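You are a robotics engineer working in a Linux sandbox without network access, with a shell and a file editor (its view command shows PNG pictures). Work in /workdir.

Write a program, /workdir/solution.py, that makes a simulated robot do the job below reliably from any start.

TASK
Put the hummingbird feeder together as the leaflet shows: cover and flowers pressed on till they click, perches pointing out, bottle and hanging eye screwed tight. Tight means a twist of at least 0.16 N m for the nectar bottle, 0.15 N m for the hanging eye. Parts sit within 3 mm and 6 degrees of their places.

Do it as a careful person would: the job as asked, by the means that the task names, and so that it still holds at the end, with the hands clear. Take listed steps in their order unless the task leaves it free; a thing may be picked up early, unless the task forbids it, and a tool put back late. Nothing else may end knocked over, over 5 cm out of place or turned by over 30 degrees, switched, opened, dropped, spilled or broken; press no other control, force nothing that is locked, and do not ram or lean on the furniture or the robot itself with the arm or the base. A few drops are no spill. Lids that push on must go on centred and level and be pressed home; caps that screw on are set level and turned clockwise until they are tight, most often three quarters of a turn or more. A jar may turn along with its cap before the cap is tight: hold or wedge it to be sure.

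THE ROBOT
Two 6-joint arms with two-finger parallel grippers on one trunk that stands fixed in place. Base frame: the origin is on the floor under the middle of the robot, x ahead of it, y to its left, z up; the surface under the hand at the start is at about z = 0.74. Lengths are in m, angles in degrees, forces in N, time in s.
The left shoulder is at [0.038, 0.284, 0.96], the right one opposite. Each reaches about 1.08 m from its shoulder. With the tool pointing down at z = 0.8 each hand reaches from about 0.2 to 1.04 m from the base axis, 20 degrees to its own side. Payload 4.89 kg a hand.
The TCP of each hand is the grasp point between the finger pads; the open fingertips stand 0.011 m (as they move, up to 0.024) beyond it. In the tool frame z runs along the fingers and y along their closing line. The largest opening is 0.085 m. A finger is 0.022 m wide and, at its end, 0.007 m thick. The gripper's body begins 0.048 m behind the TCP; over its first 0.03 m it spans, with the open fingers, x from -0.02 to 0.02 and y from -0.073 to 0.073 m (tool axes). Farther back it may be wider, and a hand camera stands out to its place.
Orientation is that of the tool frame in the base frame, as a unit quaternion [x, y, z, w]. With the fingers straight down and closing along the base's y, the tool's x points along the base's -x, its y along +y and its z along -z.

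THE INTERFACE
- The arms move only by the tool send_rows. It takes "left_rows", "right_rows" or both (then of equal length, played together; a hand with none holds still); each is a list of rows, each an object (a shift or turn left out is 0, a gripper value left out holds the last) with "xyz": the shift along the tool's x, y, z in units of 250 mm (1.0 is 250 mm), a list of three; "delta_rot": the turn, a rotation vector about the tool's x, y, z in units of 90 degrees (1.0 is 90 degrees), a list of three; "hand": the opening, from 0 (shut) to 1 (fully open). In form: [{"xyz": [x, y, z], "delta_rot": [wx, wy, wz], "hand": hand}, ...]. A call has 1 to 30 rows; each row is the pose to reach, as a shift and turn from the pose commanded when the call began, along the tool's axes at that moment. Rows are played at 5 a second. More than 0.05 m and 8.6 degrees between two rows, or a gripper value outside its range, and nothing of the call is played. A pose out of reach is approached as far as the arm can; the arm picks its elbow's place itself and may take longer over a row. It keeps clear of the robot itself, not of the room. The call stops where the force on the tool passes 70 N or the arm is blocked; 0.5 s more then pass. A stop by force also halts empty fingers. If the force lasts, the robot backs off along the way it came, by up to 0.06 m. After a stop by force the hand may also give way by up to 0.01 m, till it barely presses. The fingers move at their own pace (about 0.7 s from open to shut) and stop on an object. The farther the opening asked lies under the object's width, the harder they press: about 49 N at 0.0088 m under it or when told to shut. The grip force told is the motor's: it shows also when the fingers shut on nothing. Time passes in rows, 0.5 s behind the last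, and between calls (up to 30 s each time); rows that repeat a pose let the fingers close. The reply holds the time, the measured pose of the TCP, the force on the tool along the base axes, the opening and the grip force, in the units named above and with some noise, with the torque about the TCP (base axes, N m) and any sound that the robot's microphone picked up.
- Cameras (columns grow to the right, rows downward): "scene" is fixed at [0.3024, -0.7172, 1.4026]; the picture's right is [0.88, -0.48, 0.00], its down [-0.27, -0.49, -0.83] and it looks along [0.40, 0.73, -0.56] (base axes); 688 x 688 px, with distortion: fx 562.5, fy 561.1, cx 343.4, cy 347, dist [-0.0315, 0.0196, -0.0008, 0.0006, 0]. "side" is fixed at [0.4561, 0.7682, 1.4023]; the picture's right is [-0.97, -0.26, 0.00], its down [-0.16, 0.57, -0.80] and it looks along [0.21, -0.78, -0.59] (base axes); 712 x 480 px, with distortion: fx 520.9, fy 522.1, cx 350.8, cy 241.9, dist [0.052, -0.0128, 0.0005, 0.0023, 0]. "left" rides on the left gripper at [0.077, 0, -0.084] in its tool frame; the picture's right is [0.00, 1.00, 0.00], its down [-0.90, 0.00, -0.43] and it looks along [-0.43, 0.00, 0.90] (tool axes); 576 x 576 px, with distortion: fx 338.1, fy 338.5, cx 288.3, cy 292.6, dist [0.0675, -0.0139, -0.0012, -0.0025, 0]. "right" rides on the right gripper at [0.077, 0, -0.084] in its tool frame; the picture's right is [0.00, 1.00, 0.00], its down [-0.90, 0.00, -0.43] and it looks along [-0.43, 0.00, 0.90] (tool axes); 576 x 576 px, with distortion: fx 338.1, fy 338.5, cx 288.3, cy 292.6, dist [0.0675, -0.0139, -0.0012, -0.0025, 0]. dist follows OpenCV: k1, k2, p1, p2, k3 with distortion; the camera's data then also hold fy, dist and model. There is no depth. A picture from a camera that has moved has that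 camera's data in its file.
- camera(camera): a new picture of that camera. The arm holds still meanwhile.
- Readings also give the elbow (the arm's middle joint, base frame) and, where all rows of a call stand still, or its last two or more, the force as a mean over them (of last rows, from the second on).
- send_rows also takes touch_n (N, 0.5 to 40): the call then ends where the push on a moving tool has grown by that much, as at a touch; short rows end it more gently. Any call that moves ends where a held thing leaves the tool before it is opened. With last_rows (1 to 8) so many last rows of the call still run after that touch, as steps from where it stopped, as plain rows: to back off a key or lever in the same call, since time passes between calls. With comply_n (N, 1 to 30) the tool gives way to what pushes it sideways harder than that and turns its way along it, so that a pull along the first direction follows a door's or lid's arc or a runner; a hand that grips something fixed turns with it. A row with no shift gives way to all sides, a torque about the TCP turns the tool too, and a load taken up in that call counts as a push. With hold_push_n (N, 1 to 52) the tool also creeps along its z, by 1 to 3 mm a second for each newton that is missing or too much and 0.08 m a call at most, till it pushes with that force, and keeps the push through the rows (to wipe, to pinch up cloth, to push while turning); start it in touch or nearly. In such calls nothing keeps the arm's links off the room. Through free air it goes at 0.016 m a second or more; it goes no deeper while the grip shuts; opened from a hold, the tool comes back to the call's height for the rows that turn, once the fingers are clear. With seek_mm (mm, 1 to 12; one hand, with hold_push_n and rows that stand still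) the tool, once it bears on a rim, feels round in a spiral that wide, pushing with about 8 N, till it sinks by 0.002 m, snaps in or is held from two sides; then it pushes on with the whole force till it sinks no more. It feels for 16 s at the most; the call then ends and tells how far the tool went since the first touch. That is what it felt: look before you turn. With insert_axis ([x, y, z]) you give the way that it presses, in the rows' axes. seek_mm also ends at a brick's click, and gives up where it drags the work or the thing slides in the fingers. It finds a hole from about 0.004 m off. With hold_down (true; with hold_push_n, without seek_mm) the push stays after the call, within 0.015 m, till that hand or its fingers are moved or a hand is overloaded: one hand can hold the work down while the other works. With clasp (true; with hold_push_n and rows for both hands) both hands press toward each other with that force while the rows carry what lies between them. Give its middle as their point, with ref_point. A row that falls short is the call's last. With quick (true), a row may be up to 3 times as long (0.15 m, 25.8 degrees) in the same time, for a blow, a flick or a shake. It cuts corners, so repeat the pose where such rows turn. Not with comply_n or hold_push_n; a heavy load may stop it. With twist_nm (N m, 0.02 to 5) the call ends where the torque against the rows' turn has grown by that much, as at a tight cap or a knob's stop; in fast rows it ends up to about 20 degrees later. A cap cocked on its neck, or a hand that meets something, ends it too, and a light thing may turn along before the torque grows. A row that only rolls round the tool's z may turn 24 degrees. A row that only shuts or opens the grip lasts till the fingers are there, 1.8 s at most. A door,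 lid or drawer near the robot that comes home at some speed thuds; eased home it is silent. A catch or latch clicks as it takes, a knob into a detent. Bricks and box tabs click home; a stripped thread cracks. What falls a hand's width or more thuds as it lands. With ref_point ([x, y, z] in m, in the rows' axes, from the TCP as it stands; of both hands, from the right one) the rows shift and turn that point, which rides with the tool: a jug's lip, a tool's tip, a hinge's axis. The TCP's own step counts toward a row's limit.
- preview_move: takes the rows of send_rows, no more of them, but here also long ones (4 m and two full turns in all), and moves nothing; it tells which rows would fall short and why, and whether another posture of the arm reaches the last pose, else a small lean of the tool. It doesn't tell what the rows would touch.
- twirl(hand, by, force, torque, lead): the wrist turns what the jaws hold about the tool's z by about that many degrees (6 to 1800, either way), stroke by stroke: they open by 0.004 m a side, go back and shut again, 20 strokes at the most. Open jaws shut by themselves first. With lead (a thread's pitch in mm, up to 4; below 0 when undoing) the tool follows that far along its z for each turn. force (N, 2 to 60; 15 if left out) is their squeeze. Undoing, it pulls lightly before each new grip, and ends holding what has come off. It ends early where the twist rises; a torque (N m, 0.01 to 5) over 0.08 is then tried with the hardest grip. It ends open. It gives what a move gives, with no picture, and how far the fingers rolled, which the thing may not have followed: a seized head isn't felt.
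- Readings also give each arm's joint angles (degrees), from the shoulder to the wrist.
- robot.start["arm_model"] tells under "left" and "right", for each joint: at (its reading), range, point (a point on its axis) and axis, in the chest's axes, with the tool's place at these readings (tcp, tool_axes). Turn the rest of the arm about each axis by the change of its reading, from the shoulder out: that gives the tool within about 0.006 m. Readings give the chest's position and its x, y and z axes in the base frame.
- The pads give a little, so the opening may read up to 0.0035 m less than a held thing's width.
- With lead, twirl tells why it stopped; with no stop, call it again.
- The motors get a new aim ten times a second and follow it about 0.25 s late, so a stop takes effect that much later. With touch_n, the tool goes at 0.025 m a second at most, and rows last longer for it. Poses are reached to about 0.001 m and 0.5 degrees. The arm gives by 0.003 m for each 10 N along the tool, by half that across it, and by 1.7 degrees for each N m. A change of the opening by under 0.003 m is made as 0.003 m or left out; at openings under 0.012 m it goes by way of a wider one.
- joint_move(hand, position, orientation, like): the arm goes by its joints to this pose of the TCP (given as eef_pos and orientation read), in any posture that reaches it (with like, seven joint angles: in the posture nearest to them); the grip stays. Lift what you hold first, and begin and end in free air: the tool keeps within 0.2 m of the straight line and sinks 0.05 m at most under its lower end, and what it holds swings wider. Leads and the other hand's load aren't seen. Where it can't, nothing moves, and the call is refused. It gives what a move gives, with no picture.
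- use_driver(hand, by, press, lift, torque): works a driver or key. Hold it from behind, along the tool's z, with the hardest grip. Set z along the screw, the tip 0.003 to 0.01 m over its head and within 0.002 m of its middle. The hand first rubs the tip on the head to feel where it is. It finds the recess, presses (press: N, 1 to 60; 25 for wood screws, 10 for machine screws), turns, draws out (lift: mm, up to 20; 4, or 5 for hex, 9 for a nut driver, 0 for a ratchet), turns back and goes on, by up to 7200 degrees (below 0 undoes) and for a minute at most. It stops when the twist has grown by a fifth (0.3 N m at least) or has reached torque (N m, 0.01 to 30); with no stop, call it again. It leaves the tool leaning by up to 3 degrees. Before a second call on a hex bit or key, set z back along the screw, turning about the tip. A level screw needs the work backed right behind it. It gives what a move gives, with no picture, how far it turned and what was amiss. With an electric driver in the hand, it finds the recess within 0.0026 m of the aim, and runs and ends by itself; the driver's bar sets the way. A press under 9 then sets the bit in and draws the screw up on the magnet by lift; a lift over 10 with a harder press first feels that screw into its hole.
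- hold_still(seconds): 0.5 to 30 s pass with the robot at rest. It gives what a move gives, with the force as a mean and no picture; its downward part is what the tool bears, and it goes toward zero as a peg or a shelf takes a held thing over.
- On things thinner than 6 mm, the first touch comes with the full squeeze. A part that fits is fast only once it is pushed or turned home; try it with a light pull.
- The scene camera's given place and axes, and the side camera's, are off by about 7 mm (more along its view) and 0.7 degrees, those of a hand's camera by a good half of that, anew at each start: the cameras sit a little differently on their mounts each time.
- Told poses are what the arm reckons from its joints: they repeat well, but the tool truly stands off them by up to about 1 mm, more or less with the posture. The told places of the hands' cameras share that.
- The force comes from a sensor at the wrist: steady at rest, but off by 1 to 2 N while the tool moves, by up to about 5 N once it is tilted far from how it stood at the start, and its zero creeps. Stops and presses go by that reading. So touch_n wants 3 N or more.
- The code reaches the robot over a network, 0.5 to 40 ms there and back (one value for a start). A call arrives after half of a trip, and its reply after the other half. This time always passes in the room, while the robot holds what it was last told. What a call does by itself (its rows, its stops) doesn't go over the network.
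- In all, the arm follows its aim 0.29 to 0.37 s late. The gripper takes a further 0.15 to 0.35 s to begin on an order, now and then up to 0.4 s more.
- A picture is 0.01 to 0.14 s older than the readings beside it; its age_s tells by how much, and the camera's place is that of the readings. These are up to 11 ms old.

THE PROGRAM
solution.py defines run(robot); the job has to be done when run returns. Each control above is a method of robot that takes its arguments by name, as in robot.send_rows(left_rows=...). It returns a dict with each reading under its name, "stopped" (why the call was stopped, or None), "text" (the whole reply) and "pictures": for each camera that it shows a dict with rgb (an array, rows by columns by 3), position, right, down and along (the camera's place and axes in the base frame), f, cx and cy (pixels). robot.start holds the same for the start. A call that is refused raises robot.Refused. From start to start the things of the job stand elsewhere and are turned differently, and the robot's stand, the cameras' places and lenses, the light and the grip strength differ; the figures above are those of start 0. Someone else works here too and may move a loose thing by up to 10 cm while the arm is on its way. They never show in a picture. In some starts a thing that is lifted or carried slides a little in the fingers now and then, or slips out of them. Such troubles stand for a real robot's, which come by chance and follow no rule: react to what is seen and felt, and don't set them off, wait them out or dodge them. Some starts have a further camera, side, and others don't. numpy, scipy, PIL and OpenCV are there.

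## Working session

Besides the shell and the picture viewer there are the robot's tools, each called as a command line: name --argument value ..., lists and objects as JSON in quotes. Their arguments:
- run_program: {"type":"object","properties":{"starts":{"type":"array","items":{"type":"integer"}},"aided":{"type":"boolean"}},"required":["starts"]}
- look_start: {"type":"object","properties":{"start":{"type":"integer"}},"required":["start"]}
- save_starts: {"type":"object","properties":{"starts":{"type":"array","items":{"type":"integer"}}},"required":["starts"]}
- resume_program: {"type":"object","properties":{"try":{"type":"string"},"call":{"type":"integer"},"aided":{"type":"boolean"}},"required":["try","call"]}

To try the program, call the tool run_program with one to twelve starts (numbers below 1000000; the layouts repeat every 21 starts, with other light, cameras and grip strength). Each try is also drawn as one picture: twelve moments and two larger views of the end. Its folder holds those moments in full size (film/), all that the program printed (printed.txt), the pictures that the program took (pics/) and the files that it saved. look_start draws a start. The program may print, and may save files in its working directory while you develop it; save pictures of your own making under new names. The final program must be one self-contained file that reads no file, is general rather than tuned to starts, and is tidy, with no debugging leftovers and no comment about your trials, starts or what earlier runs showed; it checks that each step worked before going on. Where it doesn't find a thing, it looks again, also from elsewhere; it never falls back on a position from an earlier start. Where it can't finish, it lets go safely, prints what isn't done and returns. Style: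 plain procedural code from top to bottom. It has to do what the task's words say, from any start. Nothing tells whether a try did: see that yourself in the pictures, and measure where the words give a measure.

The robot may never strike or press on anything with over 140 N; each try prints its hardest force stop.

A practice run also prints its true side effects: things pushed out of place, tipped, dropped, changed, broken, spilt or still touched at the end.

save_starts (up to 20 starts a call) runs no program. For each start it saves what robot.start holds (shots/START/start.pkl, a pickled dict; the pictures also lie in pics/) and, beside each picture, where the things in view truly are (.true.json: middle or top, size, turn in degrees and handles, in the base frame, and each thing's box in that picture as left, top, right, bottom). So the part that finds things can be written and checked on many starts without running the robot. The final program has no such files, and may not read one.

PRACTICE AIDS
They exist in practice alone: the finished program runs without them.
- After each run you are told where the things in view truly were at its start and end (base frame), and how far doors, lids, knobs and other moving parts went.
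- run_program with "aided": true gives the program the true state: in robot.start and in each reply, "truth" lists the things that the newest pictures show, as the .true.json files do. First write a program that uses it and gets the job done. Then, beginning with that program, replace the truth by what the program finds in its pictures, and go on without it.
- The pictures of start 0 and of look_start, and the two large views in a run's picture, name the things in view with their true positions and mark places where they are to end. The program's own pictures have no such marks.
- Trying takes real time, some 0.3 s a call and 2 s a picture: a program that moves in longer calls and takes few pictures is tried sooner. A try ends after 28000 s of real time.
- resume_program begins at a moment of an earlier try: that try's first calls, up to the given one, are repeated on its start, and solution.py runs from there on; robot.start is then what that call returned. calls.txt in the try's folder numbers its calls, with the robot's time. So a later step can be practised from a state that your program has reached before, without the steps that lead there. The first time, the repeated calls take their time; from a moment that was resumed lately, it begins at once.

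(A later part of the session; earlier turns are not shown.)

run_program --starts '[230,420,423,424,428,429,431,433,434,436,437,439]'

```text
start 230: the program ran to its end; ended at 955 s after 478 calls; force stops 0; side effects: none; picture: runs/064_start230/film.png
truly, at the start (base frame, m): nectar basin middle [0.86, -0.096, 0.754], turned -88.0 degrees; perch middle [0.696, -0.092, 0.754], turned -42.0 degrees; perch middle [0.887, 0.339, 0.754], turned 151.0 degrees; perch middle [0.768, 0.279, 0.754], turned 48.0 degrees; perch middle [0.768, 0.39, 0.754], turned 170.0 degrees; ant moat middle [0.996, -0.062, 0.748], turned -74.0 degrees; feeder cover middle [0.9, 0.115, 0.754], turned -92.0 degrees; feeding flower middle [0.79, -0.279, 0.751], turned 78.0 degrees; feeding flower middle [0.773, -0.457, 0.751], turned 162.0 degrees; feeding flower middle [1.035, -0.131, 0.751], turned -55.0 degrees; feeding flower middle [0.762, -0.053, 0.751], turned -46.0 degrees; nectar bottle middle [0.631, -0.269, 0.768], turned 11.0 degrees; hanging eye middle [0.962, -0.365, 0.747], turned 54.0 degrees; flower holder middle [0.705, -0.255, 0.747], turned -86.0 degrees
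truly, at the end (base frame, m): nectar basin middle [0.613, 0.057, 0.754], turned -65.0 degrees; perch middle [0.702, 0.055, 0.772], turned -1.0 degrees; perch middle [0.615, 0.146, 0.772], turned 89.0 degrees; perch middle [0.611, -0.032, 0.772], turned -91.0 degrees; perch middle [0.524, 0.059, 0.772], turned 179.0 degrees; ant moat middle [0.612, 0.057, 0.892], turned 164.0 degrees; feeder cover middle [0.613, 0.057, 0.773], turned -91.0 degrees; feeding flower middle [0.658, 0.056, 0.775], turned 115.0 degrees; feeding flower middle [0.614, 0.102, 0.775], turned -158.0 degrees; feeding flower middle [0.568, 0.058, 0.775], turned 151.0 degrees; feeding flower middle [0.612, 0.012, 0.775], turned -44.0 degrees; nectar bottle middle [0.613, 0.057, 0.834], turned 83.0 degrees; hanging eye middle [0.613, 0.057, 0.91], turned -41.0 degrees
The bottle is tight, with 0.26 N m after 2.0 turns.
The eye is tight, with 0.26 N m after 4.0 turns.
The feeder is put together.

start 420: the program ran to its end; ended at 1544 s after 721 calls; force stops 0; side effects: none; picture: runs/064_start420/film.png
truly, at the start (base frame, m): nectar basin middle [0.715, -0.027, 0.754], turned 3.0 degrees; perch middle [0.617, -0.163, 0.754], turned -125.0 degrees; perch middle [0.692, 0.08, 0.754], turned -19.0 degrees; perch middle [0.587, 0.345, 0.754], turned 158.0 degrees; perch middle [0.886, 0.312, 0.754], turned 180.0 degrees; ant moat middle [0.903, 0.077, 0.748], turned 119.0 degrees; feeder cover middle [0.737, 0.212, 0.754], turned -87.0 degrees; feeding flower middle [0.861, -0.089, 0.751], turned 107.0 degrees; feeding flower middle [0.869, -0.311, 0.751], turned 94.0 degrees; feeding flower middle [0.843, -0.37, 0.751], turned 21.0 degrees; feeding flower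 middle [0.649, -0.23, 0.751], turned 84.0 degrees; nectar bottle middle [0.897, -0.245, 0.768], turned -68.0 degrees; hanging eye middle [0.843, -0.156, 0.747], turned 140.0 degrees; flower holder middle [0.755, -0.265, 0.747], turned -90.0 degrees
truly, at the end (base frame, m): nectar basin middle [0.561, -0.009, 0.754], turned 13.0 degrees; perch middle [0.65, -0.012, 0.772], turned -2.0 degrees; perch middle [0.558, -0.098, 0.772], turned -92.0 degrees; perch middle [0.563, 0.08, 0.771], turned 88.0 degrees; perch middle [0.472, -0.007, 0.772], turned 178.0 degrees; ant moat middle [0.561, -0.009, 0.892], turned 57.0 degrees; feeder cover middle [0.561, -0.009, 0.773], turned -92.0 degrees; feeding flower middle [0.606, -0.011, 0.775], turned 130.0 degrees; feeding flower middle [0.56, -0.054, 0.775], turned 54.0 degrees; feeding flower middle [0.562, 0.036, 0.775], turned -109.0 degrees; feeding flower middle [0.516, -0.008, 0.775], turned 100.0 degrees; nectar bottle middle [0.561, -0.009, 0.834], turned -109.0 degrees; hanging eye middle [0.561, -0.009, 0.91], turned 133.0 degrees
The cover has slipped out of the hand.
The flower has slipped out of the hand.
The flower has slipped out of the hand.
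The bottle is tight, with 0.26 N m after 2.0 turns.
The eye is tight, with 0.27 N m after 4.0 turns.
The feeder is put together.

start 423: the program ran to its end; ended at 839 s after 432 calls; force stops 0; side effects: none; picture: runs/064_start423/film.png
truly, at the start (base frame, m): nectar basin middle [0.919, -0.015, 0.754], turned -82.0 degrees; perch middle [0.777, 0.427, 0.754], turned -35.0 degrees; perch middle [0.718, -0.017, 0.754], turned -41.0 degrees; perch middle [0.647, 0.255, 0.754], turned -164.0 degrees; perch middle [0.868, 0.419, 0.754], turned -5.0 degrees; ant moat middle [0.884, -0.325, 0.748], turned 166.0 degrees; feeder cover middle [0.806, 0.231, 0.754], turned -74.0 degrees; feeding flower middle [0.74, 0.104, 0.751], turned 35.0 degrees; feeding flower middle [0.67, -0.268, 0.751], turned -147.0 degrees; feeding flower middle [0.668, 0.083, 0.751], turned 80.0 degrees; feeding flower middle [0.808, -0.019, 0.751], turned 169.0 degrees; nectar bottle middle [0.604, -0.281, 0.768], turned 10.0 degrees; hanging eye middle [0.838, -0.157, 0.747], turned 137.0 degrees; flower holder middle [0.755, -0.215, 0.747], turned -90.0 degrees
truly, at the end (base frame, m): nectar basin middle [0.565, -0.07, 0.754], turned -143.0 degrees; perch middle [0.606, 0.009, 0.772], turned 62.0 degrees; perch middle [0.523, -0.149, 0.772], turned -118.0 degrees; perch middle [0.486, -0.028, 0.772], turned 152.0 degrees; perch middle [0.643, -0.111, 0.772], turned -28.0 degrees; ant moat middle [0.564, -0.069, 0.892], turned -160.0 degrees; feeder cover middle [0.565, -0.07, 0.773], turned -118.0 degrees; feeding flower middle [0.604, -0.091, 0.775], turned 18.0 degrees; feeding flower middle [0.525, -0.049, 0.775], turned -127.0 degrees; feeding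 flower middle [0.544, -0.11, 0.775], turned 76.0 degrees; feeding flower middle [0.586, -0.03, 0.775], turned 177.0 degrees; nectar bottle middle [0.565, -0.07, 0.834], turned -79.0 degrees; hanging eye middle [0.565, -0.07, 0.91], turned 129.0 degrees
The bottle is tight, with 0.29 N m after 2.0 turns.
The eye is tight, with 0.27 N m after 4.0 turns.
The feeder is put together.

start 424: the program ran to its end; ended at 911 s after 458 calls; force stops 0; side effects: none; picture: runs/064_start424/film.png
truly, at the start (base frame, m): nectar basin middle [0.698, 0.033, 0.754], turned -106.0 degrees; perch middle [0.723, 0.335, 0.754], turned 62.0 degrees; perch middle [0.82, 0.39, 0.754], turned 34.0 degrees; perch middle [0.829, 0.088, 0.754], turned -77.0 degrees; perch middle [0.721, 0.249, 0.754], turned 82.0 degrees; ant moat middle [0.773, -0.373, 0.748], turned -24.0 degrees; feeder cover middle [0.869, 0.229, 0.754], turned 175.0 degrees; feeding flower middle [0.849, -0.155, 0.751], turned -61.0 degrees; feeding flower middle [0.904, 0.09, 0.751], turned 154.0 degrees; feeding flower middle [0.914, -0.034, 0.751], turned 53.0 degrees; feeding flower middle [0.852, -0.045, 0.751], turned 76.0 degrees; nectar bottle middle [0.784, -0.276, 0.768], turned -3.0 degrees; hanging eye middle [0.836, -0.231, 0.747], turned -10.0 degrees; flower holder middle [0.713, -0.209, 0.747], turned -78.0 degrees; bottle holder middle [0.94, -0.16, 0.753], turned -90.0 degrees
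truly, at the end (base frame, m): nectar basin middle [0.635, 0.024, 0.754], turned -106.0 degrees; perch middle [0.609, -0.061, 0.772], turned -107.0 degrees; perch middle [0.72, -0.001, 0.772], turned -17.0 degrees; perch middle [0.661, 0.109, 0.772], turned 73.0 degrees; perch middle [0.55, 0.051, 0.772], turned 163.0 degrees; ant moat middle [0.636, 0.025, 0.892], turned 24.0 degrees; feeder cover middle [0.635, 0.024, 0.773], turned 163.0 degrees; feeding flower middle [0.622, -0.019, 0.775], turned -63.0 degrees; feeding flower middle [0.678, 0.011, 0.775], turned 140.0 degrees; feeding flower middle [0.648, 0.067, 0.775], turned 73.0 degrees; feeding flower middle [0.592, 0.038, 0.775], turned 99.0 degrees; nectar bottle middle [0.635, 0.024, 0.834], turned 27.0 degrees; hanging eye middle [0.635, 0.024, 0.91], turned 138.0 degrees
The bottle is tight, with 0.28 N m after 2.0 turns.
The eye is tight, with 0.27 N m after 4.0 turns.
The feeder is put together.

start 428: the program ran to its end; ended at 879 s after 454 calls; force stops 0; side effects: none; picture: runs/064_start428/film.png
truly, at the start (base frame, m): nectar basin middle [0.95, -0.055, 0.754], turned -112.0 degrees; perch middle [0.779, -0.018, 0.754], turned -156.0 degrees; perch middle [0.701, 0.002, 0.754], turned -172.0 degrees; perch middle [0.847, 0.064, 0.754], turned 10.0 degrees; perch middle [0.715, 0.122, 0.754], turned 9.0 degrees; ant moat middle [0.893, -0.283, 0.748], turned -90.0 degrees; feeder cover middle [0.872, 0.229, 0.754], turned -157.0 degrees; feeding flower middle [0.689, -0.358, 0.751], turned 68.0 degrees; feeding flower middle [0.88, -0.214, 0.751], turned -130.0 degrees; feeding flower middle [0.839, -0.419, 0.751], turned -38.0 degrees; feeding flower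 middle [0.976, -0.359, 0.751], turned -138.0 degrees; nectar bottle middle [0.955, -0.197, 0.778], turned -42.0 degrees; hanging eye middle [0.716, -0.093, 0.747], turned -91.0 degrees; flower holder middle [0.805, -0.265, 0.747], turned -90.0 degrees
truly, at the end (base frame, m): nectar basin middle [0.562, 0.202, 0.754], turned 1.0 degrees; perch middle [0.585, 0.116, 0.772], turned -75.0 degrees; perch middle [0.476, 0.18, 0.772], turned -165.0 degrees; perch middle [0.539, 0.288, 0.772], turned 105.0 degrees; perch middle [0.648, 0.224, 0.772], turned 15.0 degrees; ant moat middle [0.562, 0.202, 0.892], turned -46.0 degrees; feeder cover middle [0.562, 0.202, 0.773], turned -165.0 degrees; feeding flower middle [0.55, 0.246, 0.775], turned 120.0 degrees; feeding flower middle [0.605, 0.213, 0.775], turned -56.0 degrees; feeding flower middle [0.518, 0.191, 0.775], turned 18.0 degrees; feeding flower middle [0.573, 0.158, 0.775], turned -68.0 degrees; nectar bottle middle [0.562, 0.202, 0.834], turned -68.0 degrees; hanging eye middle [0.562, 0.202, 0.91], turned 153.0 degrees
The bottle is tight, with 0.27 N m after 2.0 turns.
The eye is tight, with 0.26 N m after 4.0 turns.
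The feeder is put together.

start 429: the program ran to its end; ended at 883 s after 446 calls; force stops 0; side effects: none; picture: runs/064_start429/film.png
truly, at the start (base frame, m): nectar basin middle [0.906, -0.055, 0.754], turned 151.0 degrees; perch middle [0.691, -0.022, 0.754], turned -18.0 degrees; perch middle [0.614, 0.142, 0.754], turned 78.0 degrees; perch middle [0.604, 0.243, 0.754], turned -35.0 degrees; perch middle [0.955, 0.324, 0.754], turned -77.0 degrees; ant moat middle [0.848, -0.212, 0.748], turned 77.0 degrees; feeder cover middle [0.861, 0.14, 0.754], turned -87.0 degrees; feeding flower middle [0.86, -0.281, 0.751], turned -162.0 degrees; feeding flower middle [0.622, -0.057, 0.751], turned -153.0 degrees; feeding flower middle [0.763, -0.015, 0.751], turned 145.0 degrees; feeding flower middle [0.897, -0.427, 0.751], turned 140.0 degrees; nectar bottle middle [0.7, -0.202, 0.768], turned -36.0 degrees; hanging eye middle [0.717, -0.46, 0.747], turned 17.0 degrees; flower holder middle [0.778, -0.268, 0.747], turned -90.0 degrees; bottle holder middle [0.94, -0.21, 0.753], turned -90.0 degrees
truly, at the end (base frame, m): nectar basin middle [0.56, 0.033, 0.754], turned 142.0 degrees; perch middle [0.575, -0.055, 0.772], turned -80.0 degrees; perch middle [0.545, 0.12, 0.772], turned 100.0 degrees; perch middle [0.648, 0.048, 0.772], turned 10.0 degrees; perch middle [0.473, 0.017, 0.772], turned -170.0 degrees; ant moat middle [0.56, 0.033, 0.892], turned 99.0 degrees; feeder cover middle [0.56, 0.033, 0.773], turned -80.0 degrees; feeding flower middle [0.552, 0.077, 0.775], turned -114.0 degrees; feeding flower middle [0.568, -0.012, 0.775], turned -154.0 degrees; feeding flower middle [0.516, 0.025, 0.775], turned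 172.0 degrees; feeding flower middle [0.604, 0.04, 0.775], turned -159.0 degrees; nectar bottle middle [0.56, 0.033, 0.834], turned 154.0 degrees; hanging eye middle [0.56, 0.033, 0.91], turned 135.0 degrees
The bottle is tight, with 0.27 N m after 2.0 turns.
The eye is tight, with 0.26 N m after 4.0 turns.
The feeder is put together.

start 431: the program ran to its end; ended at 1031 s after 546 calls; force stops 0; side effects: none; picture: runs/064_start431/film.png
truly, at the start (base frame, m): nectar basin middle [0.745, 0.049, 0.754], turned 4.0 degrees; perch middle [0.943, 0.385, 0.754], turned -36.0 degrees; perch middle [0.844, 0.027, 0.754], turned -90.0 degrees; perch middle [0.636, 0.23, 0.754], turned -123.0 degrees; perch middle [0.716, 0.417, 0.754], turned -60.0 degrees; ant moat middle [0.603, -0.027, 0.748], turned -174.0 degrees; feeder cover middle [0.879, 0.235, 0.754], turned -73.0 degrees; feeding flower middle [0.934, 0.015, 0.751], turned -124.0 degrees; feeding flower middle [0.78, -0.245, 0.75], turned 63.0 degrees; feeding flower middle [0.847, -0.119, 0.751], turned -79.0 degrees; feeding flower middle [0.928, -0.337, 0.751], turned -28.0 degrees; nectar bottle middle [0.923, -0.22, 0.768], turned -81.0 degrees; hanging eye middle [0.844, -0.391, 0.747], turned 166.0 degrees; flower holder middle [0.738, -0.177, 0.747], turned -92.0 degrees; bottle holder middle [0.927, -0.123, 0.753], turned -94.0 degrees
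truly, at the end (base frame, m): nectar basin middle [0.734, 0.114, 0.754], turned 17.0 degrees; perch middle [0.752, 0.027, 0.772], turned -79.0 degrees; perch middle [0.718, 0.202, 0.772], turned 101.0 degrees; perch middle [0.647, 0.097, 0.772], turned -169.0 degrees; perch middle [0.822, 0.131, 0.772], turned 11.0 degrees; ant moat middle [0.735, 0.114, 0.892], turned 177.0 degrees; feeder cover middle [0.734, 0.114, 0.773], turned -79.0 degrees; feeding flower middle [0.743, 0.07, 0.775], turned -120.0 degrees; feeding flower middle [0.779, 0.123, 0.775], turned 1.0 degrees; feeding flower middle [0.69, 0.106, 0.775], turned -163.0 degrees; feeding flower middle [0.726, 0.159, 0.775], turned 28.0 degrees; nectar bottle middle [0.734, 0.114, 0.834], turned 72.0 degrees; hanging eye middle [0.734, 0.114, 0.91], turned 142.0 degrees
The bottle is tight, with 0.26 N m after 2.0 turns.
The eye is tight, with 0.27 N m after 4.0 turns.
The feeder is put together.

start 433: the program ran to its end; ended at 902 s after 453 calls; force stops 0; side effects: none; picture: runs/064_start433/film.png
truly, at the start (base frame, m): nectar basin middle [0.88, 0.018, 0.754], turned -65.0 degrees; perch middle [0.631, 0.318, 0.754], turned 24.0 degrees; perch middle [0.733, 0.318, 0.754], turned -95.0 degrees; perch middle [0.994, 0.409, 0.754], turned -62.0 degrees; perch middle [0.727, 0.121, 0.754], turned 133.0 degrees; ant moat middle [0.702, -0.033, 0.748], turned 64.0 degrees; feeder cover middle [0.887, 0.229, 0.754], turned -39.0 degrees; feeding flower middle [0.911, -0.116, 0.751], turned 102.0 degrees; feeding flower middle [0.94, -0.413, 0.75], turned 19.0 degrees; feeding flower middle [0.856, -0.151, 0.751], turned 119.0 degrees; feeding flower middle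 [0.86, -0.097, 0.751], turned 31.0 degrees; nectar bottle middle [0.958, -0.337, 0.768], turned -87.0 degrees; hanging eye middle [0.733, -0.373, 0.747], turned 28.0 degrees; flower holder middle [0.755, -0.215, 0.747], turned -90.0 degrees; bottle holder middle [0.931, -0.22, 0.753], turned -83.0 degrees
truly, at the end (base frame, m): nectar basin middle [0.56, -0.179, 0.754], turned -88.0 degrees; perch middle [0.612, -0.252, 0.772], turned -54.0 degrees; perch middle [0.633, -0.128, 0.772], turned 36.0 degrees; perch middle [0.488, -0.231, 0.772], turned -144.0 degrees; perch middle [0.509, -0.107, 0.772], turned 126.0 degrees; ant moat middle [0.56, -0.179, 0.892], turned 50.0 degrees; feeder cover middle [0.56, -0.179, 0.773], turned -54.0 degrees; feeding flower middle [0.524, -0.206, 0.775], turned 123.0 degrees; feeding flower middle [0.587, -0.216, 0.775], turned 99.0 degrees; feeding flower middle [0.534, -0.143, 0.775], turned 135.0 degrees; feeding flower middle [0.597, -0.153, 0.775], turned 51.0 degrees; nectar bottle middle [0.56, -0.179, 0.834], turned 36.0 degrees; hanging eye middle [0.56, -0.179, 0.91], turned 115.0 degrees
The bottle is tight, with 0.27 N m after 2.0 turns.
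The eye is tight, with 0.28 N m after 4.0 turns.
The feeder is put together.

start 434: the program ran to its end; ended at 829 s after 413 calls; force stops 0; side effects: none; picture: runs/064_start434/film.png
truly, at the start (base frame, m): nectar basin middle [0.827, 0.003, 0.754], turned 85.0 degrees; perch middle [0.84, 0.356, 0.754], turned 119.0 degrees; perch middle [0.792, 0.2, 0.754], turned -87.0 degrees; perch middle [0.69, 0.248, 0.754], turned 59.0 degrees; perch middle [0.912, 0.456, 0.754], turned -44.0 degrees; ant moat middle [0.689, -0.154, 0.748], turned 49.0 degrees; feeder cover middle [0.958, 0.204, 0.754], turned -69.0 degrees; feeding flower middle [0.875, -0.375, 0.751], turned 43.0 degrees; feeding flower middle [0.779, 0.11, 0.751], turned 112.0 degrees; feeding flower middle [0.92, -0.128, 0.751], turned -22.0 degrees; feeding flower middle [0.667, 0.009, 0.751], turned -39.0 degrees; nectar bottle middle [0.994, -0.029, 0.768], turned 27.0 degrees; hanging eye middle [0.882, -0.239, 0.747], turned -99.0 degrees; flower holder middle [0.805, -0.215, 0.747], turned -90.0 degrees
truly, at the end (base frame, m): nectar basin middle [0.556, 0.132, 0.754], turned 94.0 degrees; perch middle [0.468, 0.115, 0.772], turned -169.0 degrees; perch middle [0.573, 0.045, 0.772], turned -79.0 degrees; perch middle [0.538, 0.22, 0.772], turned 101.0 degrees; perch middle [0.643, 0.15, 0.772], turned 11.0 degrees; ant moat middle [0.556, 0.133, 0.892], turned 85.0 degrees; feeder cover middle [0.556, 0.132, 0.773], turned -79.0 degrees; feeding flower middle [0.565, 0.088, 0.775], turned 103.0 degrees; feeding flower middle [0.547, 0.177, 0.775], turned 113.0 degrees; feeding flower middle [0.512, 0.124, 0.775], turned 13.0 degrees; feeding flower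 middle [0.6, 0.141, 0.775], turned -16.0 degrees; nectar bottle middle [0.556, 0.132, 0.834], turned -101.0 degrees; hanging eye middle [0.556, 0.132, 0.91], turned 151.0 degrees
The bottle is tight, with 0.27 N m after 2.0 turns.
The eye is tight, with 0.26 N m after 4.0 turns.
The feeder is put together.

start 436: the program ran to its end; ended at 924 s after 449 calls; force stops 0; side effects: none; picture: runs/064_start436/film.png
truly, at the start (base frame, m): nectar basin middle [0.854, -0.108, 0.754], turned -90.0 degrees; perch middle [0.977, -0.126, 0.754], turned 126.0 degrees; perch middle [0.629, 0.301, 0.754], turned -152.0 degrees; perch middle [0.82, 0.199, 0.754], turned -14.0 degrees; perch middle [1.068, 0.249, 0.754], turned -18.0 degrees; ant moat middle [0.913, -0.494, 0.748], turned 98.0 degrees; feeder cover middle [0.865, 0.065, 0.754], turned 4.0 degrees; feeding flower middle [0.67, -0.372, 0.751], turned -8.0 degrees; feeding flower middle [1.04, -0.301, 0.751], turned -70.0 degrees; feeding flower middle [0.881, -0.339, 0.751], turned -48.0 degrees; feeding flower middle [0.925, -0.393, 0.751], turned 75.0 degrees; nectar bottle middle [0.834, -0.22, 0.768], turned 106.0 degrees; hanging eye middle [0.728, -0.116, 0.747], turned -98.0 degrees; flower holder middle [0.755, -0.315, 0.747], turned -90.0 degrees; bottle holder middle [0.94, -0.26, 0.753], turned -90.0 degrees
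truly, at the end (base frame, m): nectar basin middle [0.607, 0.04, 0.754], turned -69.0 degrees; perch middle [0.584, -0.046, 0.772], turned -105.0 degrees; perch middle [0.521, 0.063, 0.772], turned 165.0 degrees; perch middle [0.693, 0.018, 0.772], turned -15.0 degrees; perch middle [0.63, 0.126, 0.772], turned 75.0 degrees; ant moat middle [0.606, 0.041, 0.892], turned 137.0 degrees; feeder cover middle [0.607, 0.04, 0.773], turned -15.0 degrees; feeding flower middle [0.595, -0.003, 0.775], turned 33.0 degrees; feeding flower middle [0.65, 0.029, 0.775], turned -178.0 degrees; feeding flower middle [0.563, 0.052, 0.775], turned -10.0 degrees; feeding flower middle [0.618, 0.084, 0.775], turned 117.0 degrees; nectar bottle middle [0.607, 0.04, 0.834], turned -114.0 degrees; hanging eye middle [0.607, 0.04, 0.91], turned 135.0 degrees
The bottle is tight, with 0.26 N m after 2.0 turns.
The eye is tight, with 0.29 N m after 4.0 turns.
The feeder is put together.

start 437: the program ran to its end; ended at 909 s after 463 calls; force stops 0; side effects: none; picture: runs/064_start437/film.png
truly, at the start (base frame, m): nectar basin middle [0.613, 0.013, 0.754], turned 101.0 degrees; perch middle [0.825, 0.327, 0.754], turned 63.0 degrees; perch middle [0.602, 0.224, 0.754], turned -125.0 degrees; perch middle [0.672, 0.144, 0.754], turned -48.0 degrees; perch middle [0.941, 0.337, 0.754], turned -11.0 degrees; ant moat middle [0.675, -0.328, 0.748], turned -140.0 degrees; feeder cover middle [0.846, 0.107, 0.754], turned -78.0 degrees; feeding flower middle [1.006, -0.285, 0.751], turned -110.0 degrees; feeding flower middle [0.837, -0.313, 0.751], turned 129.0 degrees; feeding flower middle [0.948, -0.303, 0.751], turned 1.0 degrees; feeding flower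 middle [0.775, -0.058, 0.751], turned -86.0 degrees; nectar bottle middle [0.858, -0.102, 0.768], turned 117.0 degrees; hanging eye middle [1.055, -0.228, 0.747], turned -24.0 degrees; flower holder middle [0.755, -0.215, 0.747], turned -90.0 degrees
truly, at the end (base frame, m): nectar basin middle [0.614, -0.026, 0.754], turned 90.0 degrees; perch middle [0.603, 0.062, 0.772], turned 97.0 degrees; perch middle [0.526, -0.037, 0.772], turned -173.0 degrees; perch middle [0.625, -0.114, 0.772], turned -83.0 degrees; perch middle [0.702, -0.015, 0.772], turned 7.0 degrees; ant moat middle [0.613, -0.026, 0.892], turned 125.0 degrees; feeder cover middle [0.614, -0.026, 0.773], turned -83.0 degrees; feeding flower middle [0.608, 0.018, 0.775], turned -92.0 degrees; feeding flower middle [0.658, -0.02, 0.775], turned 139.0 degrees; feeding flower middle [0.569, -0.032, 0.775], turned 22.0 degrees; feeding flower middle [0.62, -0.071, 0.775], turned -107.0 degrees; nectar bottle middle [0.614, -0.026, 0.834], turned -143.0 degrees; hanging eye middle [0.614, -0.026, 0.91], turned -174.0 degrees
The bottle is tight, with 0.26 N m after 2.0 turns.
The eye is tight, with 0.26 N m after 4.1 turns.
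The feeder is put together.

start 439: the program ran to its end; ended at 903 s after 454 calls; force stops 0; side effects: none; picture: runs/064_start439/film.png
truly, at the start (base frame, m): nectar basin middle [0.86, -0.094, 0.754], turned -78.0 degrees; perch middle [0.687, 0.336, 0.754], turned 53.0 degrees; perch middle [0.741, -0.158, 0.754], turned 173.0 degrees; perch middle [0.653, 0.085, 0.754], turned -149.0 degrees; perch middle [0.766, 0.259, 0.754], turned 155.0 degrees; ant moat middle [0.619, -0.142, 0.748], turned -155.0 degrees; feeder cover middle [0.922, 0.123, 0.754], turned -40.0 degrees; feeding flower middle [0.959, -0.332, 0.751], turned 39.0 degrees; feeding flower middle [0.969, -0.424, 0.751], turned 160.0 degrees; feeding flower middle [0.819, -0.292, 0.751], turned -63.0 degrees; feeding flower middle [0.64, -0.413, 0.751], turned 66.0 degrees; nectar bottle middle [0.863, -0.426, 0.768], turned 121.0 degrees; hanging eye middle [1.01, -0.087, 0.747], turned -89.0 degrees; flower holder middle [0.755, -0.315, 0.747], turned -90.0 degrees
truly, at the end (base frame, m): nectar basin middle [0.767, -0.006, 0.754], turned -71.0 degrees; perch middle [0.853, 0.015, 0.772], turned 14.0 degrees; perch middle [0.788, -0.092, 0.772], turned -76.0 degrees; perch middle [0.68, -0.028, 0.772], turned -166.0 degrees; perch middle [0.745, 0.08, 0.772], turned 104.0 degrees; ant moat middle [0.767, -0.006, 0.892], turned -156.0 degrees; feeder cover middle [0.767, -0.006, 0.773], turned -76.0 degrees; feeding flower middle [0.723, -0.017, 0.775], turned 59.0 degrees; feeding flower middle [0.756, 0.038, 0.775], turned -172.0 degrees; feeding flower middle [0.778, -0.05, 0.775], turned -43.0 degrees; feeding flower middle [0.81, 0.005, 0.775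], turned 101.0 degrees; nectar bottle middle [0.767, -0.006, 0.834], turned -113.0 degrees; hanging eye middle [0.767, -0.006, 0.91], turned 138.0 degrees
The bottle is tight, with 0.27 N m after 2.0 turns.
The eye is tight, with 0.26 N m after 4.0 turns.
The feeder is put together.
```

```bash
cd /workdir && cat build.sh && ./build.sh && cp solution.py final_b.py && wc -l solution.py && python -m pyflakes solution.py 2>&1 | head; grep -n -i -E "open\(|pickle|imwrite|truth|debug|dbg|start [0-9]|trial|run [0-9]" solution.py
```

```text
#!/bin/bash
# build.sh [extra files]: joins the sources into solution.py
cd /workdir; cat src/a_shapes.py src/b_arm.py src/c_see.py src/d_plan.py src/e_do.py > core.py; cat core.py "$@" > solution.py
1579 solution.py
python3.13: No module named pyflakes
```

```bash
cd /workdir && sed -n 1,420p solution.py
```

```text
"""Puts the hummingbird feeder together with two arms.

The hand cameras pick the parts out by colour and fit their shapes to the outlines. Each part is
gripped in the least awkward way that clears its neighbours, passed to the other hand where it has
to be turned upright, measured in the fingers and lowered onto its seat by touch. Then it is pressed
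till it clicks or screwed till it is tight, and looked at before the next part is begun.

Poses are 4 x 4 matrices in the base frame. Lengths are in mm and angles in degrees.
"""
from itertools import product

import cv2
import numpy as np
from numpy.linalg import inv, norm
from scipy.ndimage import map_coordinates
from scipy.spatial import ConvexHull, cKDTree
from scipy.spatial.transform import Rotation

TABLE = 740.0
HANDS = ("left", "right")
OTHER = {"left": "right", "right": "left"}
SIDE = {"left": 1, "right": -1}
WIDE = 85.0

world = {}   # the robot, its last reply, the arms' models and the cameras' mounts
things = []  # what is known to stand on the table, to sit on the feeder or to be in a hand
held = {}    # hand: the thing in it


# ---------------------------------------------------------------- poses

def shift(x=0.0, y=0.0, z=0.0):
    pose = np.eye(4)
    pose[:3, 3] = x, y, z
    return pose


def turn(x=0.0, y=0.0, z=0.0):
    """The pose of a rotation vector."""
    pose = np.eye(4)
    pose[:3, :3] = cv2.Rodrigues(np.radians([x, y, z]))[0]
    return pose


def turn_of(pose):
    return np.degrees(Rotation.from_matrix(pose[:3, :3]).as_rotvec())


def turn_onto(start, end):
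    """The least turn that takes one direction into another."""
    axis = np.cross(start, end)
    angle = np.degrees(np.arctan2(norm(axis), np.dot(start, end)))
    return turn(*angle * axis / norm(axis)) if norm(axis) > 1e-9 else turn(y=angle)


def about(point, motion):
    return shift(*point) @ motion @ shift(*-np.asarray(point))


def placed(pose, points):
    return points @ pose[:3, :3].T + pose[:3, 3]


def angle_between(first, second):
    return np.degrees(np.arccos(np.clip(np.dot(first, second) / norm(first) / norm(second), -1, 1)))


def between(start, end, step=45.0, angle=8.0):
    """Evenly spaced poses that lead from start to end."""
    way, swing = end[:3, 3] - start[:3, 3], turn_of(inv(start) @ end)
    count = int(np.ceil(max(norm(way) / step, norm(swing) / angle, 1)))
    return [shift(*way * k / count) @ start @ turn(*swing * k / count) for k in range(1, count + 1)]


UP = np.array([0.0, 0.0, 1.0])
DOWN = turn(y=180)


# ---------------------------------------------------------------- the parts

def lathe(profile, x=0.0, sides=48):
    angles = np.arange(sides) * 2 * np.pi / sides
    return np.vstack([np.c_[x + r * np.cos(angles), r * np.sin(angles), np.full(sides, z)] for r, z in profile])


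def box(x0, x1, y0, y1, z0, z1):
    return np.array([[x, y, z] for x in (x0, x1) for y in (y0, y1) for z in (z0, z1)], float)


def rod(start, end, radius, sides=12):
    way = np.subtract(end, start)
    return placed(shift(*start) @ turn_onto(UP, way), lathe([(radius, 0), (radius, norm(way))], sides=sides))


def around(piece, count):
    return [placed(turn(z=360 * k / count), piece) for k in range(count)]


def skin(pieces, spacing=4.0):
    """Points all over the surface of convex pieces."""
    points = []
    for piece in pieces:
        faces = np.unique(ConvexHull(piece).equations.round(4), axis=0)
        axes = [np.linspace(a, b, int((b - a) / spacing) + 2) for a, b in zip(piece.min(0), piece.max(0))]
        grid = np.stack(np.meshgrid(*axes), -1).reshape(-1, 3)
        heights = grid @ faces[:, :3].T + faces[:, 3]
        near = np.abs(heights.max(1)) < spacing / 2
        points += [piece, (grid - heights.max(1)[:, None] * faces[heights.argmax(1), :3])[near]]
    return np.vstack(points)


# A shape is a set of convex pieces for each of its colours, the main colour first. Its origin lies
# under its axis, and z points up as the part sits in the finished feeder.
BASIN = lathe([(52, 0), (60, 8), (60, 28)], sides=72)
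COVER = [lathe([(56, 0), (64, 5.5), (64, 10.5), (63.2, 12)], sides=72), lathe([(19, 12), (19, 28)], sides=24),
         *around(box(55, 77.7, -6.7, 6.7, 3.3, 11.2), 4)]
SHAPES = {
    "basin": {"red": [BASIN]},
    "cover": {"red": COVER},
    "base": {"red": [BASIN] + [piece + 19 * UP for piece in COVER]},
    "flower": {"yellow": [lathe([(2.4, 0), (3.7, 3), (3.7, 9)], sides=12),
                          lathe([(6.5, 9), (6.5, 19.8), (4.9, 22.3)], sides=16),
                          *around(lathe([(5, 9), (5, 11)], x=7.9, sides=16), 5)]},
    "perch": {"green": [box(-4, 4, -4, 4, 0, 12),
                        np.vstack([box(-5, 5, -5, 5, 12, 28), box(-6, 6, -5, 5, 13, 27), box(-5, 5, -6, 6, 13, 27)]),
                        rod((0, 0, 18.2), (14.3, 0, 18.2), 2.5), rod((14.3, 0, 18.2), (38, 0, 3), 2.5),
                        rod((38, -20, 3), (38, 20, 3), 3)]},
    "bottle": {"pink": [lathe([(15, 0), (15, 20)], sides=24),
                        lathe([(15, 18), (28, 34), (28, 102), (25, 107), (18, 110)], sides=32)],
               "red": [lathe([(16.8, 110), (16.8, 114)], sides=32)],
               "brass": [lathe([(3, 114), (3, 126)], sides=8)]},
    "moat": {"red": [lathe([(20, 0), (27, 16)])]},
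    "eye": {"green": [lathe([(8, 0), (8, 17)], sides=24), rod((0, -4, 30), (0, 4, 30), 14.3, sides=32)]},
    "flower holder": {"wood": [box(-92, 92, -20, 20, 0, 14)]},
    "bottle holder": {"wood": [box(-38, 38, -38, 38, 0, 10), lathe([(11, 10), (11, 26)], sides=12)]},
}
COLOUR = {kind: next(iter(shape)) for kind, shape in SHAPES.items()}
SKIN = {kind: skin(sum(shape.values(), [])) for kind, shape in SHAPES.items()}
SKIN["basin"] = SKIN["basin"][(SKIN["basin"][:, 2] < 4) | (norm(SKIN["basin"][:, :2], axis=1) > 55)]  # it is hollow
MIDDLE = {kind: (points.min(0) + points.max(0)) / 2 for kind, points in SKIN.items()}

# The ways a thing can lie: its own direction that then points down, and the turn after which it looks alike.
LIES = {
    "basin": [((0, 0, -1), 1)],
    "cover": [((0, 0, -1), 90)],
    "base": [((0, 0, -1), 90)],
    "flower": [((0, 0, -1), 72), ((-0.66, 0, -0.75), 360), ((-0.87, 0, 0.5), 360), ((0, 0, 1), 72)],
    "perch": [((0, 0, -1), 360), ((0.56, 0, 0.83), 360), ((-0.32, 0.95, 0), 360), ((-0.32, -0.95, 0), 360),
              ((0, 0.84, 0.54), 360), ((0, -0.84, 0.54), 360), ((-1, 0, 0), 360)],
    "bottle": [((1, 0, 0), 360), ((0, 0, -1), 1)],
    "moat": [((0, 0, -1), 1), ((0, 0, 1), 1)],
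    "eye": [((0, 0.99, 0.14), 360), ((0, 0, -1), 180)],
    "flower holder": [((0, 0, -1), 180)],
    "bottle holder": [((0, 0, -1), 90)],
}

# Where the parts sit, from the middle of the basin's foot.
QUARTERS = [turn(z=yaw) for yaw in (0, 90, 180, 270)]
SEATS = {
    "cover": [shift(z=19)],
    "flower": [quarter @ shift(45, 0, 24) for quarter in QUARTERS],
    "perch": [quarter @ shift(70, 0, 19) for quarter in QUARTERS],
    "bottle": [shift(z=31)],
    "moat": [shift(z=145)],
    "eye": [shift(z=148)],
}
# A part's height over its seat when it meets the rim, and when it has gone in as far as it goes freely.
ENTRY = {"cover": (9, 2), "flower": (8, 1), "perch": (12, 0), "bottle": (16, 6), "moat": (12, 0), "eye": (9, 4.5)}
SAG = about((0, 0, 6), turn(y=6))  # a perch hangs in its socket's play
# Of the parts that screw on: the wrist's stroke, the opening in which they stand free, the turn that is too much.
THREADS = {"bottle": (220, 72, 1500), "eye": (180, 42, 3000)}
TIGHT = 0.26  # N m, with room over what the bottle and the eye ask for

# Ways to pinch a part: width, the height that the pads stay over, how far the tips go past the axis
# when they come from the side, the pinch's distance from the axis, turns about the axis, leans from it.
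ALL_ROUND = np.arange(0, 360, 15)
LEANS = (0, -15, 15, -30, 30, -45, 45)
PINCHES = {
    "basin": [(3, 12, 11, radius, ALL_ROUND, LEANS) for radius in (58.5, -58.5)],
    "cover": [(38, 14, 11, 0, ALL_ROUND, LEANS)],
    "flower": [(12.8, 12.3, 11, 0, ALL_ROUND, LEANS)],
    "perch": [(12, 15, 11, 0, (0, 180), LEANS), (12, 22, 11, 0, (90, 270), LEANS)],
    "bottle": [(56, 72, 11, 0, ALL_ROUND, (0,))],
    "moat": [(54, 4, 11, 0, ALL_ROUND, LEANS)],
    "eye": [(8, 21, 11, 0, (0, 180), (0,))],
}
# Pinches of an end that leave the top free for the other hand, with that end's place for the distance.
# Here the pads stay under the height.
SIDEWAYS = [sign * lean for sign in (1, -1) for lean in (60, 75, 90, 105, 120)]
FOOT = turn(x=180)
LOW_PINCHES = {
    "flower": [(7.4, 7.2, 5, FOOT, ALL_ROUND, (0, -30, 30, -60, 60, -75, 75, -90, 90))],
    "perch": [(8, 10.5, 4, FOOT, (0, 90, 180, 270), range(-90, 91, 15)),
              *[(6, 14, 4, shift(38, 20 * side, 3) @ turn(x=-90 * side), ALL_ROUND[::3], (0, -20, 20, -90, 90))
                for side in (1, -1)]],
    "bottle": [(56, 60, 14, FOOT, ALL_ROUND, SIDEWAYS)],
    "moat": [(51, 13, 11, FOOT, ALL_ROUND, LEANS)],
    "eye": [(16, 15, 5, FOOT, ALL_ROUND, SIDEWAYS + [-45, 45, -98, 98])],
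}


def middle_of(kind, pose):
    return placed(pose, MIDDLE[kind])


def loose(kind):
    return [thing for thing in things if thing["kind"] == kind and "seat" not in thing and "grip" not in thing]


def mounted(kind):
    return [thing for thing in things if thing["kind"] == kind and "seat" in thing]


def missing():
    """The parts that aren't on the feeder yet, in the leaflet's order."""
    return [kind for kind, seats in SEATS.items() if kind in world["kinds"] for _ in seats[len(mounted(kind)):]]


def forget(thing):
    things[:] = [other for other in things if other is not thing]


def set_pose(thing, pose):
    """Notes a thing's place; what sits on the feeder goes with its base."""
    thing["pose"] = pose
    if thing["kind"] == "base":
        for other in things:
            if "seat" in other:
                other["pose"] = pose @ other["seat"]


# ---------------------------------------------------------------- the hands and arms

def fingertip(opening):
    """How far the fingertips stand beyond the TCP."""
    return np.sqrt(57.15 ** 2 - (opening / 2 - 5.3) ** 2) - 32.4


def hand_boxes(opening):
    """Boxes round the pad, finger, links, body and camera, for the tool's side with positive y."""
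    tip, half = fingertip(opening), opening / 2
    return np.array([[-11, 11, half, half + 7.5, tip - 19, tip],
                     [-11, 11, half, half + 17, tip - 37, tip - 19],
                     [-20, 20, max(half - 11, 0), half + 31, -48, tip - 37],
                     [-38, 38, 0, max(half + 31, 60), -140, -48],
                     [38, 102, 0, 26, -128, -72]])


def hand_points(opening, count=2):
    grids = [np.meshgrid(*[np.linspace(a, b, count) for a, b in part.reshape(3, 2)]) for part in hand_boxes(opening)]
    points = np.vstack([np.stack(grid, -1).reshape(-1, 3) for grid in grids])
    return np.vstack([points, points * (1, -1, 1)])


def hand_gap(tool, boxes, points):
    """The least distance between the hand's boxes and points."""
    local = placed(inv(tool), points)
    local[:, 1] = np.abs(local[:, 1])
    outside = np.maximum(np.maximum(boxes[:, None, 0::2] - local, local - boxes[:, None, 1::2]), 0)
    return np.sqrt((outside ** 2).sum(2).min())


def arm_pose(hand, angles):
    """The tool's pose and the joints' places and axes for six joint angles."""
    model = world["arms"][hand]
    pose, points, axes = world["chest"], [], []
    for angle, at, point, axis in zip(angles, model["at"], model["point"], model["axis"]):
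        points.append(placed(pose, point))
        axes.append(pose[:3, :3] @ axis)
        pose = pose @ about(point, turn(*axis * (angle - at)))
    return pose @ model["tool"], np.array(points), np.array(axes)


def arm_angles(hand, tool):
    """Joint angles that reach a pose with some room to their limits, or None."""
    model = world["arms"][hand]
    angles = model["at"].copy()
    for _ in range(30):
        pose, points, axes = arm_pose(hand, angles)
        error = np.r_[tool[:3, 3] - pose[:3, 3], 300 * np.radians(turn_of(tool @ inv(pose)))]
        if norm(error) < 0.5:
            angles[5] = (angles[5] + 180) % 360 - 180
            room = np.minimum(angles - model["range"][:, 0], model["range"][:, 1] - angles)
            return angles if room.min() > 6 and room[2] > 14 and 20 < angles[4] < 160 else None
        slopes = np.vstack([np.cross(axes, pose[:3, 3] - points).T, 300 * axes.T])
        step = np.degrees(slopes.T @ np.linalg.solve(slopes @ slopes.T + 100 * np.eye(6), error))
        angles += step / max(1, np.abs(step[:5]).max() / 25)
        angles[2] = max(angles[2], 8)
    return None


def outward(hand, point):
    """The level direction from the arm's first joint to a point."""
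    way = (point - placed(world["chest"], world["arms"][hand]["point"][0])) * (1, 1, 0)
    return way / norm(way)


def tool_of(hand):
    pose = shift(*1000 * np.array(world["reply"][hand + "_eef_pos"]))
    pose[:3, :3] = Rotation.from_quat(world["reply"][hand + "_orientation"]).as_matrix()
    return pose


def angles_of(hand):
    return np.delete(world["reply"][hand + "_joint angles"], 2)


def roll_of(hand):
    """The angle of the wrist's last joint, counted about the tool's z for either arm."""
    model = world["arms"][hand]
    return angles_of(hand)[5] * np.sign(model["axis"][5] @ model["tool"][:3, 2])


def opening_of(hand):
    return 1000 * world["reply"][hand + "_gripper_width"]


def load_on(hand):
    """The upward force on the tool and the twist about the upright."""
    return np.array([world["reply"][hand + "_contact_force"][2], world["reply"][hand + "_moment"][2]])


def send(hand, poses, opening=None, **options):
    """Moves the tool through poses, counted from where it is measured. Tells whether it got through."""
    for first in range(0, len(poses), 30):
        rows, start = [], inv(poses[first - 1] if first else tool_of(hand))
        for pose in poses[first:first + 30]:
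            rows.append({"xyz": list((start @ pose)[:3, 3] / 250), "delta_rot": list(turn_of(start @ pose) / 90)})
            if opening is not None:
                rows[-1]["hand"] = float(np.clip(opening / WIDE, 0, 1))
        reply = world["reply"] = world["robot"].send_rows(**{hand + "_rows": rows}, **options)
        heard = " ".join(line for line in reply["text"].splitlines() if "heard" in line)
        world["clicked"] |= "snap" in heard or "click" in heard
        world["unlatched"] |= "pop" in heard and "base" in world["kinds"]
        if hand in held:
            held[hand]["pose"] = tool_of(hand) @ held[hand]["grip"]
        if reply["stopped"]:
            world["slipped"] |= "left the tool" in reply["stopped"]
            return False
    return True


def move(hand, goal, opening=None, step=45.0, **options):
    """Moves the tool in a straight line and lets it settle."""
    return send(hand, between(tool_of(hand), goal, step) + [goal], opening, **options)


def set_fingers(hand, opening):
    send(hand, [tool_of(hand)] * 2, opening)
    return opening_of(hand)


def shortfall(hand, tool):
    """How far the hand, with what it holds, hangs under the height at which it clears everything."""
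    points = hand_points(0)
    if hand in held:
        points = np.vstack([points, placed(held[hand]["grip"], SKIN[held[hand]["kind"]])])
    tops = [placed(thing["pose"], SKIN[thing["kind"]])[:, 2].max() for thing in things if "grip" not in thing]
    return max(0.0, max([TABLE + 55] + tops) + 20 - placed(tool, points)[:, 2].min())


def overhead(hand, tool):
    """The pose over this one that clears everything, drawn in toward the arm as far as reach demands."""
    raised = shift(z=shortfall(hand, tool)) @ tool
    for pull in range(0, 161, 20):
        pose = shift(*-pull * outward(hand, tool[:3, 3])) @ raised
        angles = arm_angles(hand, pose)
        if angles is not None:
            return pose, angles
    return raised, None


def travel(hand, goal, opening=None, alone=True):
    """Goes up, across with each joint turning evenly, and down to the goal. The other arm makes room first."""
    if alone:
        park(OTHER[hand])
    start = tool_of(hand)
    if norm(goal[:3, 3] - start[:3, 3]) < 25 and norm(turn_of(inv(start) @ goal)) < 10:
        return move(hand, goal, opening)
    (first, first_angles), (last, last_angles) = overhead(hand, start), overhead(hand, goal)
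    if last_angles is None:
        return False
    if first_angles is None:
        first_angles = angles_of(hand)
    count = len(between(first, last)) + int(abs(last_angles[5] - first_angles[5]) // 180) * 20
    across = [arm_pose(hand, angles)[0] for angles in np.linspace(first_angles, last_angles, count + 2)[1:-1]]
    poses = [start]
    for pose in [first] + [shift(z=shortfall(hand, pose)) @ pose for pose in across] + [last, goal]:
        if not np.allclose(pose, poses[-1], atol=1e-4):
            poses += between(poses[-1], pose, 48.0, 8.4)
    return send(hand, poses[1:] + [goal], opening) and norm(tool_of(hand)[:3, 3] - goal[:3, 3]) < 6


def park(hand):
    pose = shift(430, 520 * SIDE[hand], 1030) @ DOWN
    if norm(tool_of(hand)[:3, 3] - pose[:3, 3]) > 30:
        travel(hand, pose, alone=False)


# ---------------------------------------------------------------- seeing

def read_picture(hand, picture, tool, opening):
    """Undoes the lens and the colour cast, and marks the parts' colours and what the fingers hide."""
    focal, centre = picture["f"], np.array([picture["cx"], picture["cy"]])
    lens = np.array([[focal, 0, centre[0]], [0, picture["fy"], centre[1]], [0, 0, 1]])
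    plain = np.array([[focal, 0, centre[0]], [0, focal, centre[1]], [0, 0, 1]])
    rgb = cv2.undistort(picture["rgb"], lens, np.array(picture["dist"], float), None, plain).astype(np.float32)
    sample = rgb[::4, ::4].reshape(-1, 3)
    grey = sample[(sample.max(1) > 90) & (np.ptp(sample, axis=1) < 0.28 * sample.max(1))]
    rgb /= np.median(grey / grey.mean(1, keepdims=True), axis=0)
    smooth = cv2.GaussianBlur(rgb, (0, 0), 0.7)
    r, g, b = np.moveaxis(smooth, 2, 0)
    rosy, warm = (r - g) / (r + 12), (g - b) / (r + 12)
    masks = {"green": (g - np.maximum(r, b)) / (g + 12) > 0.17,
             "yellow": ((warm > 0.42) & (g > 0.66 * r) | (warm > 0.25) & (rosy < 0.42 * warm)) & (r > 0.95 * g),
             "red": (rosy > 0.36) & (warm < 0.13)}
    masks["pink"] = (rosy > 0.05) & (warm < 0.55 * rosy) & ~masks["red"]
    masks["wood"] = (rosy > 0.1) & (warm > 0.15) & ~masks["yellow"]
    for colour, mask in masks.items():
        mask = mask.astype(np.uint8)
```

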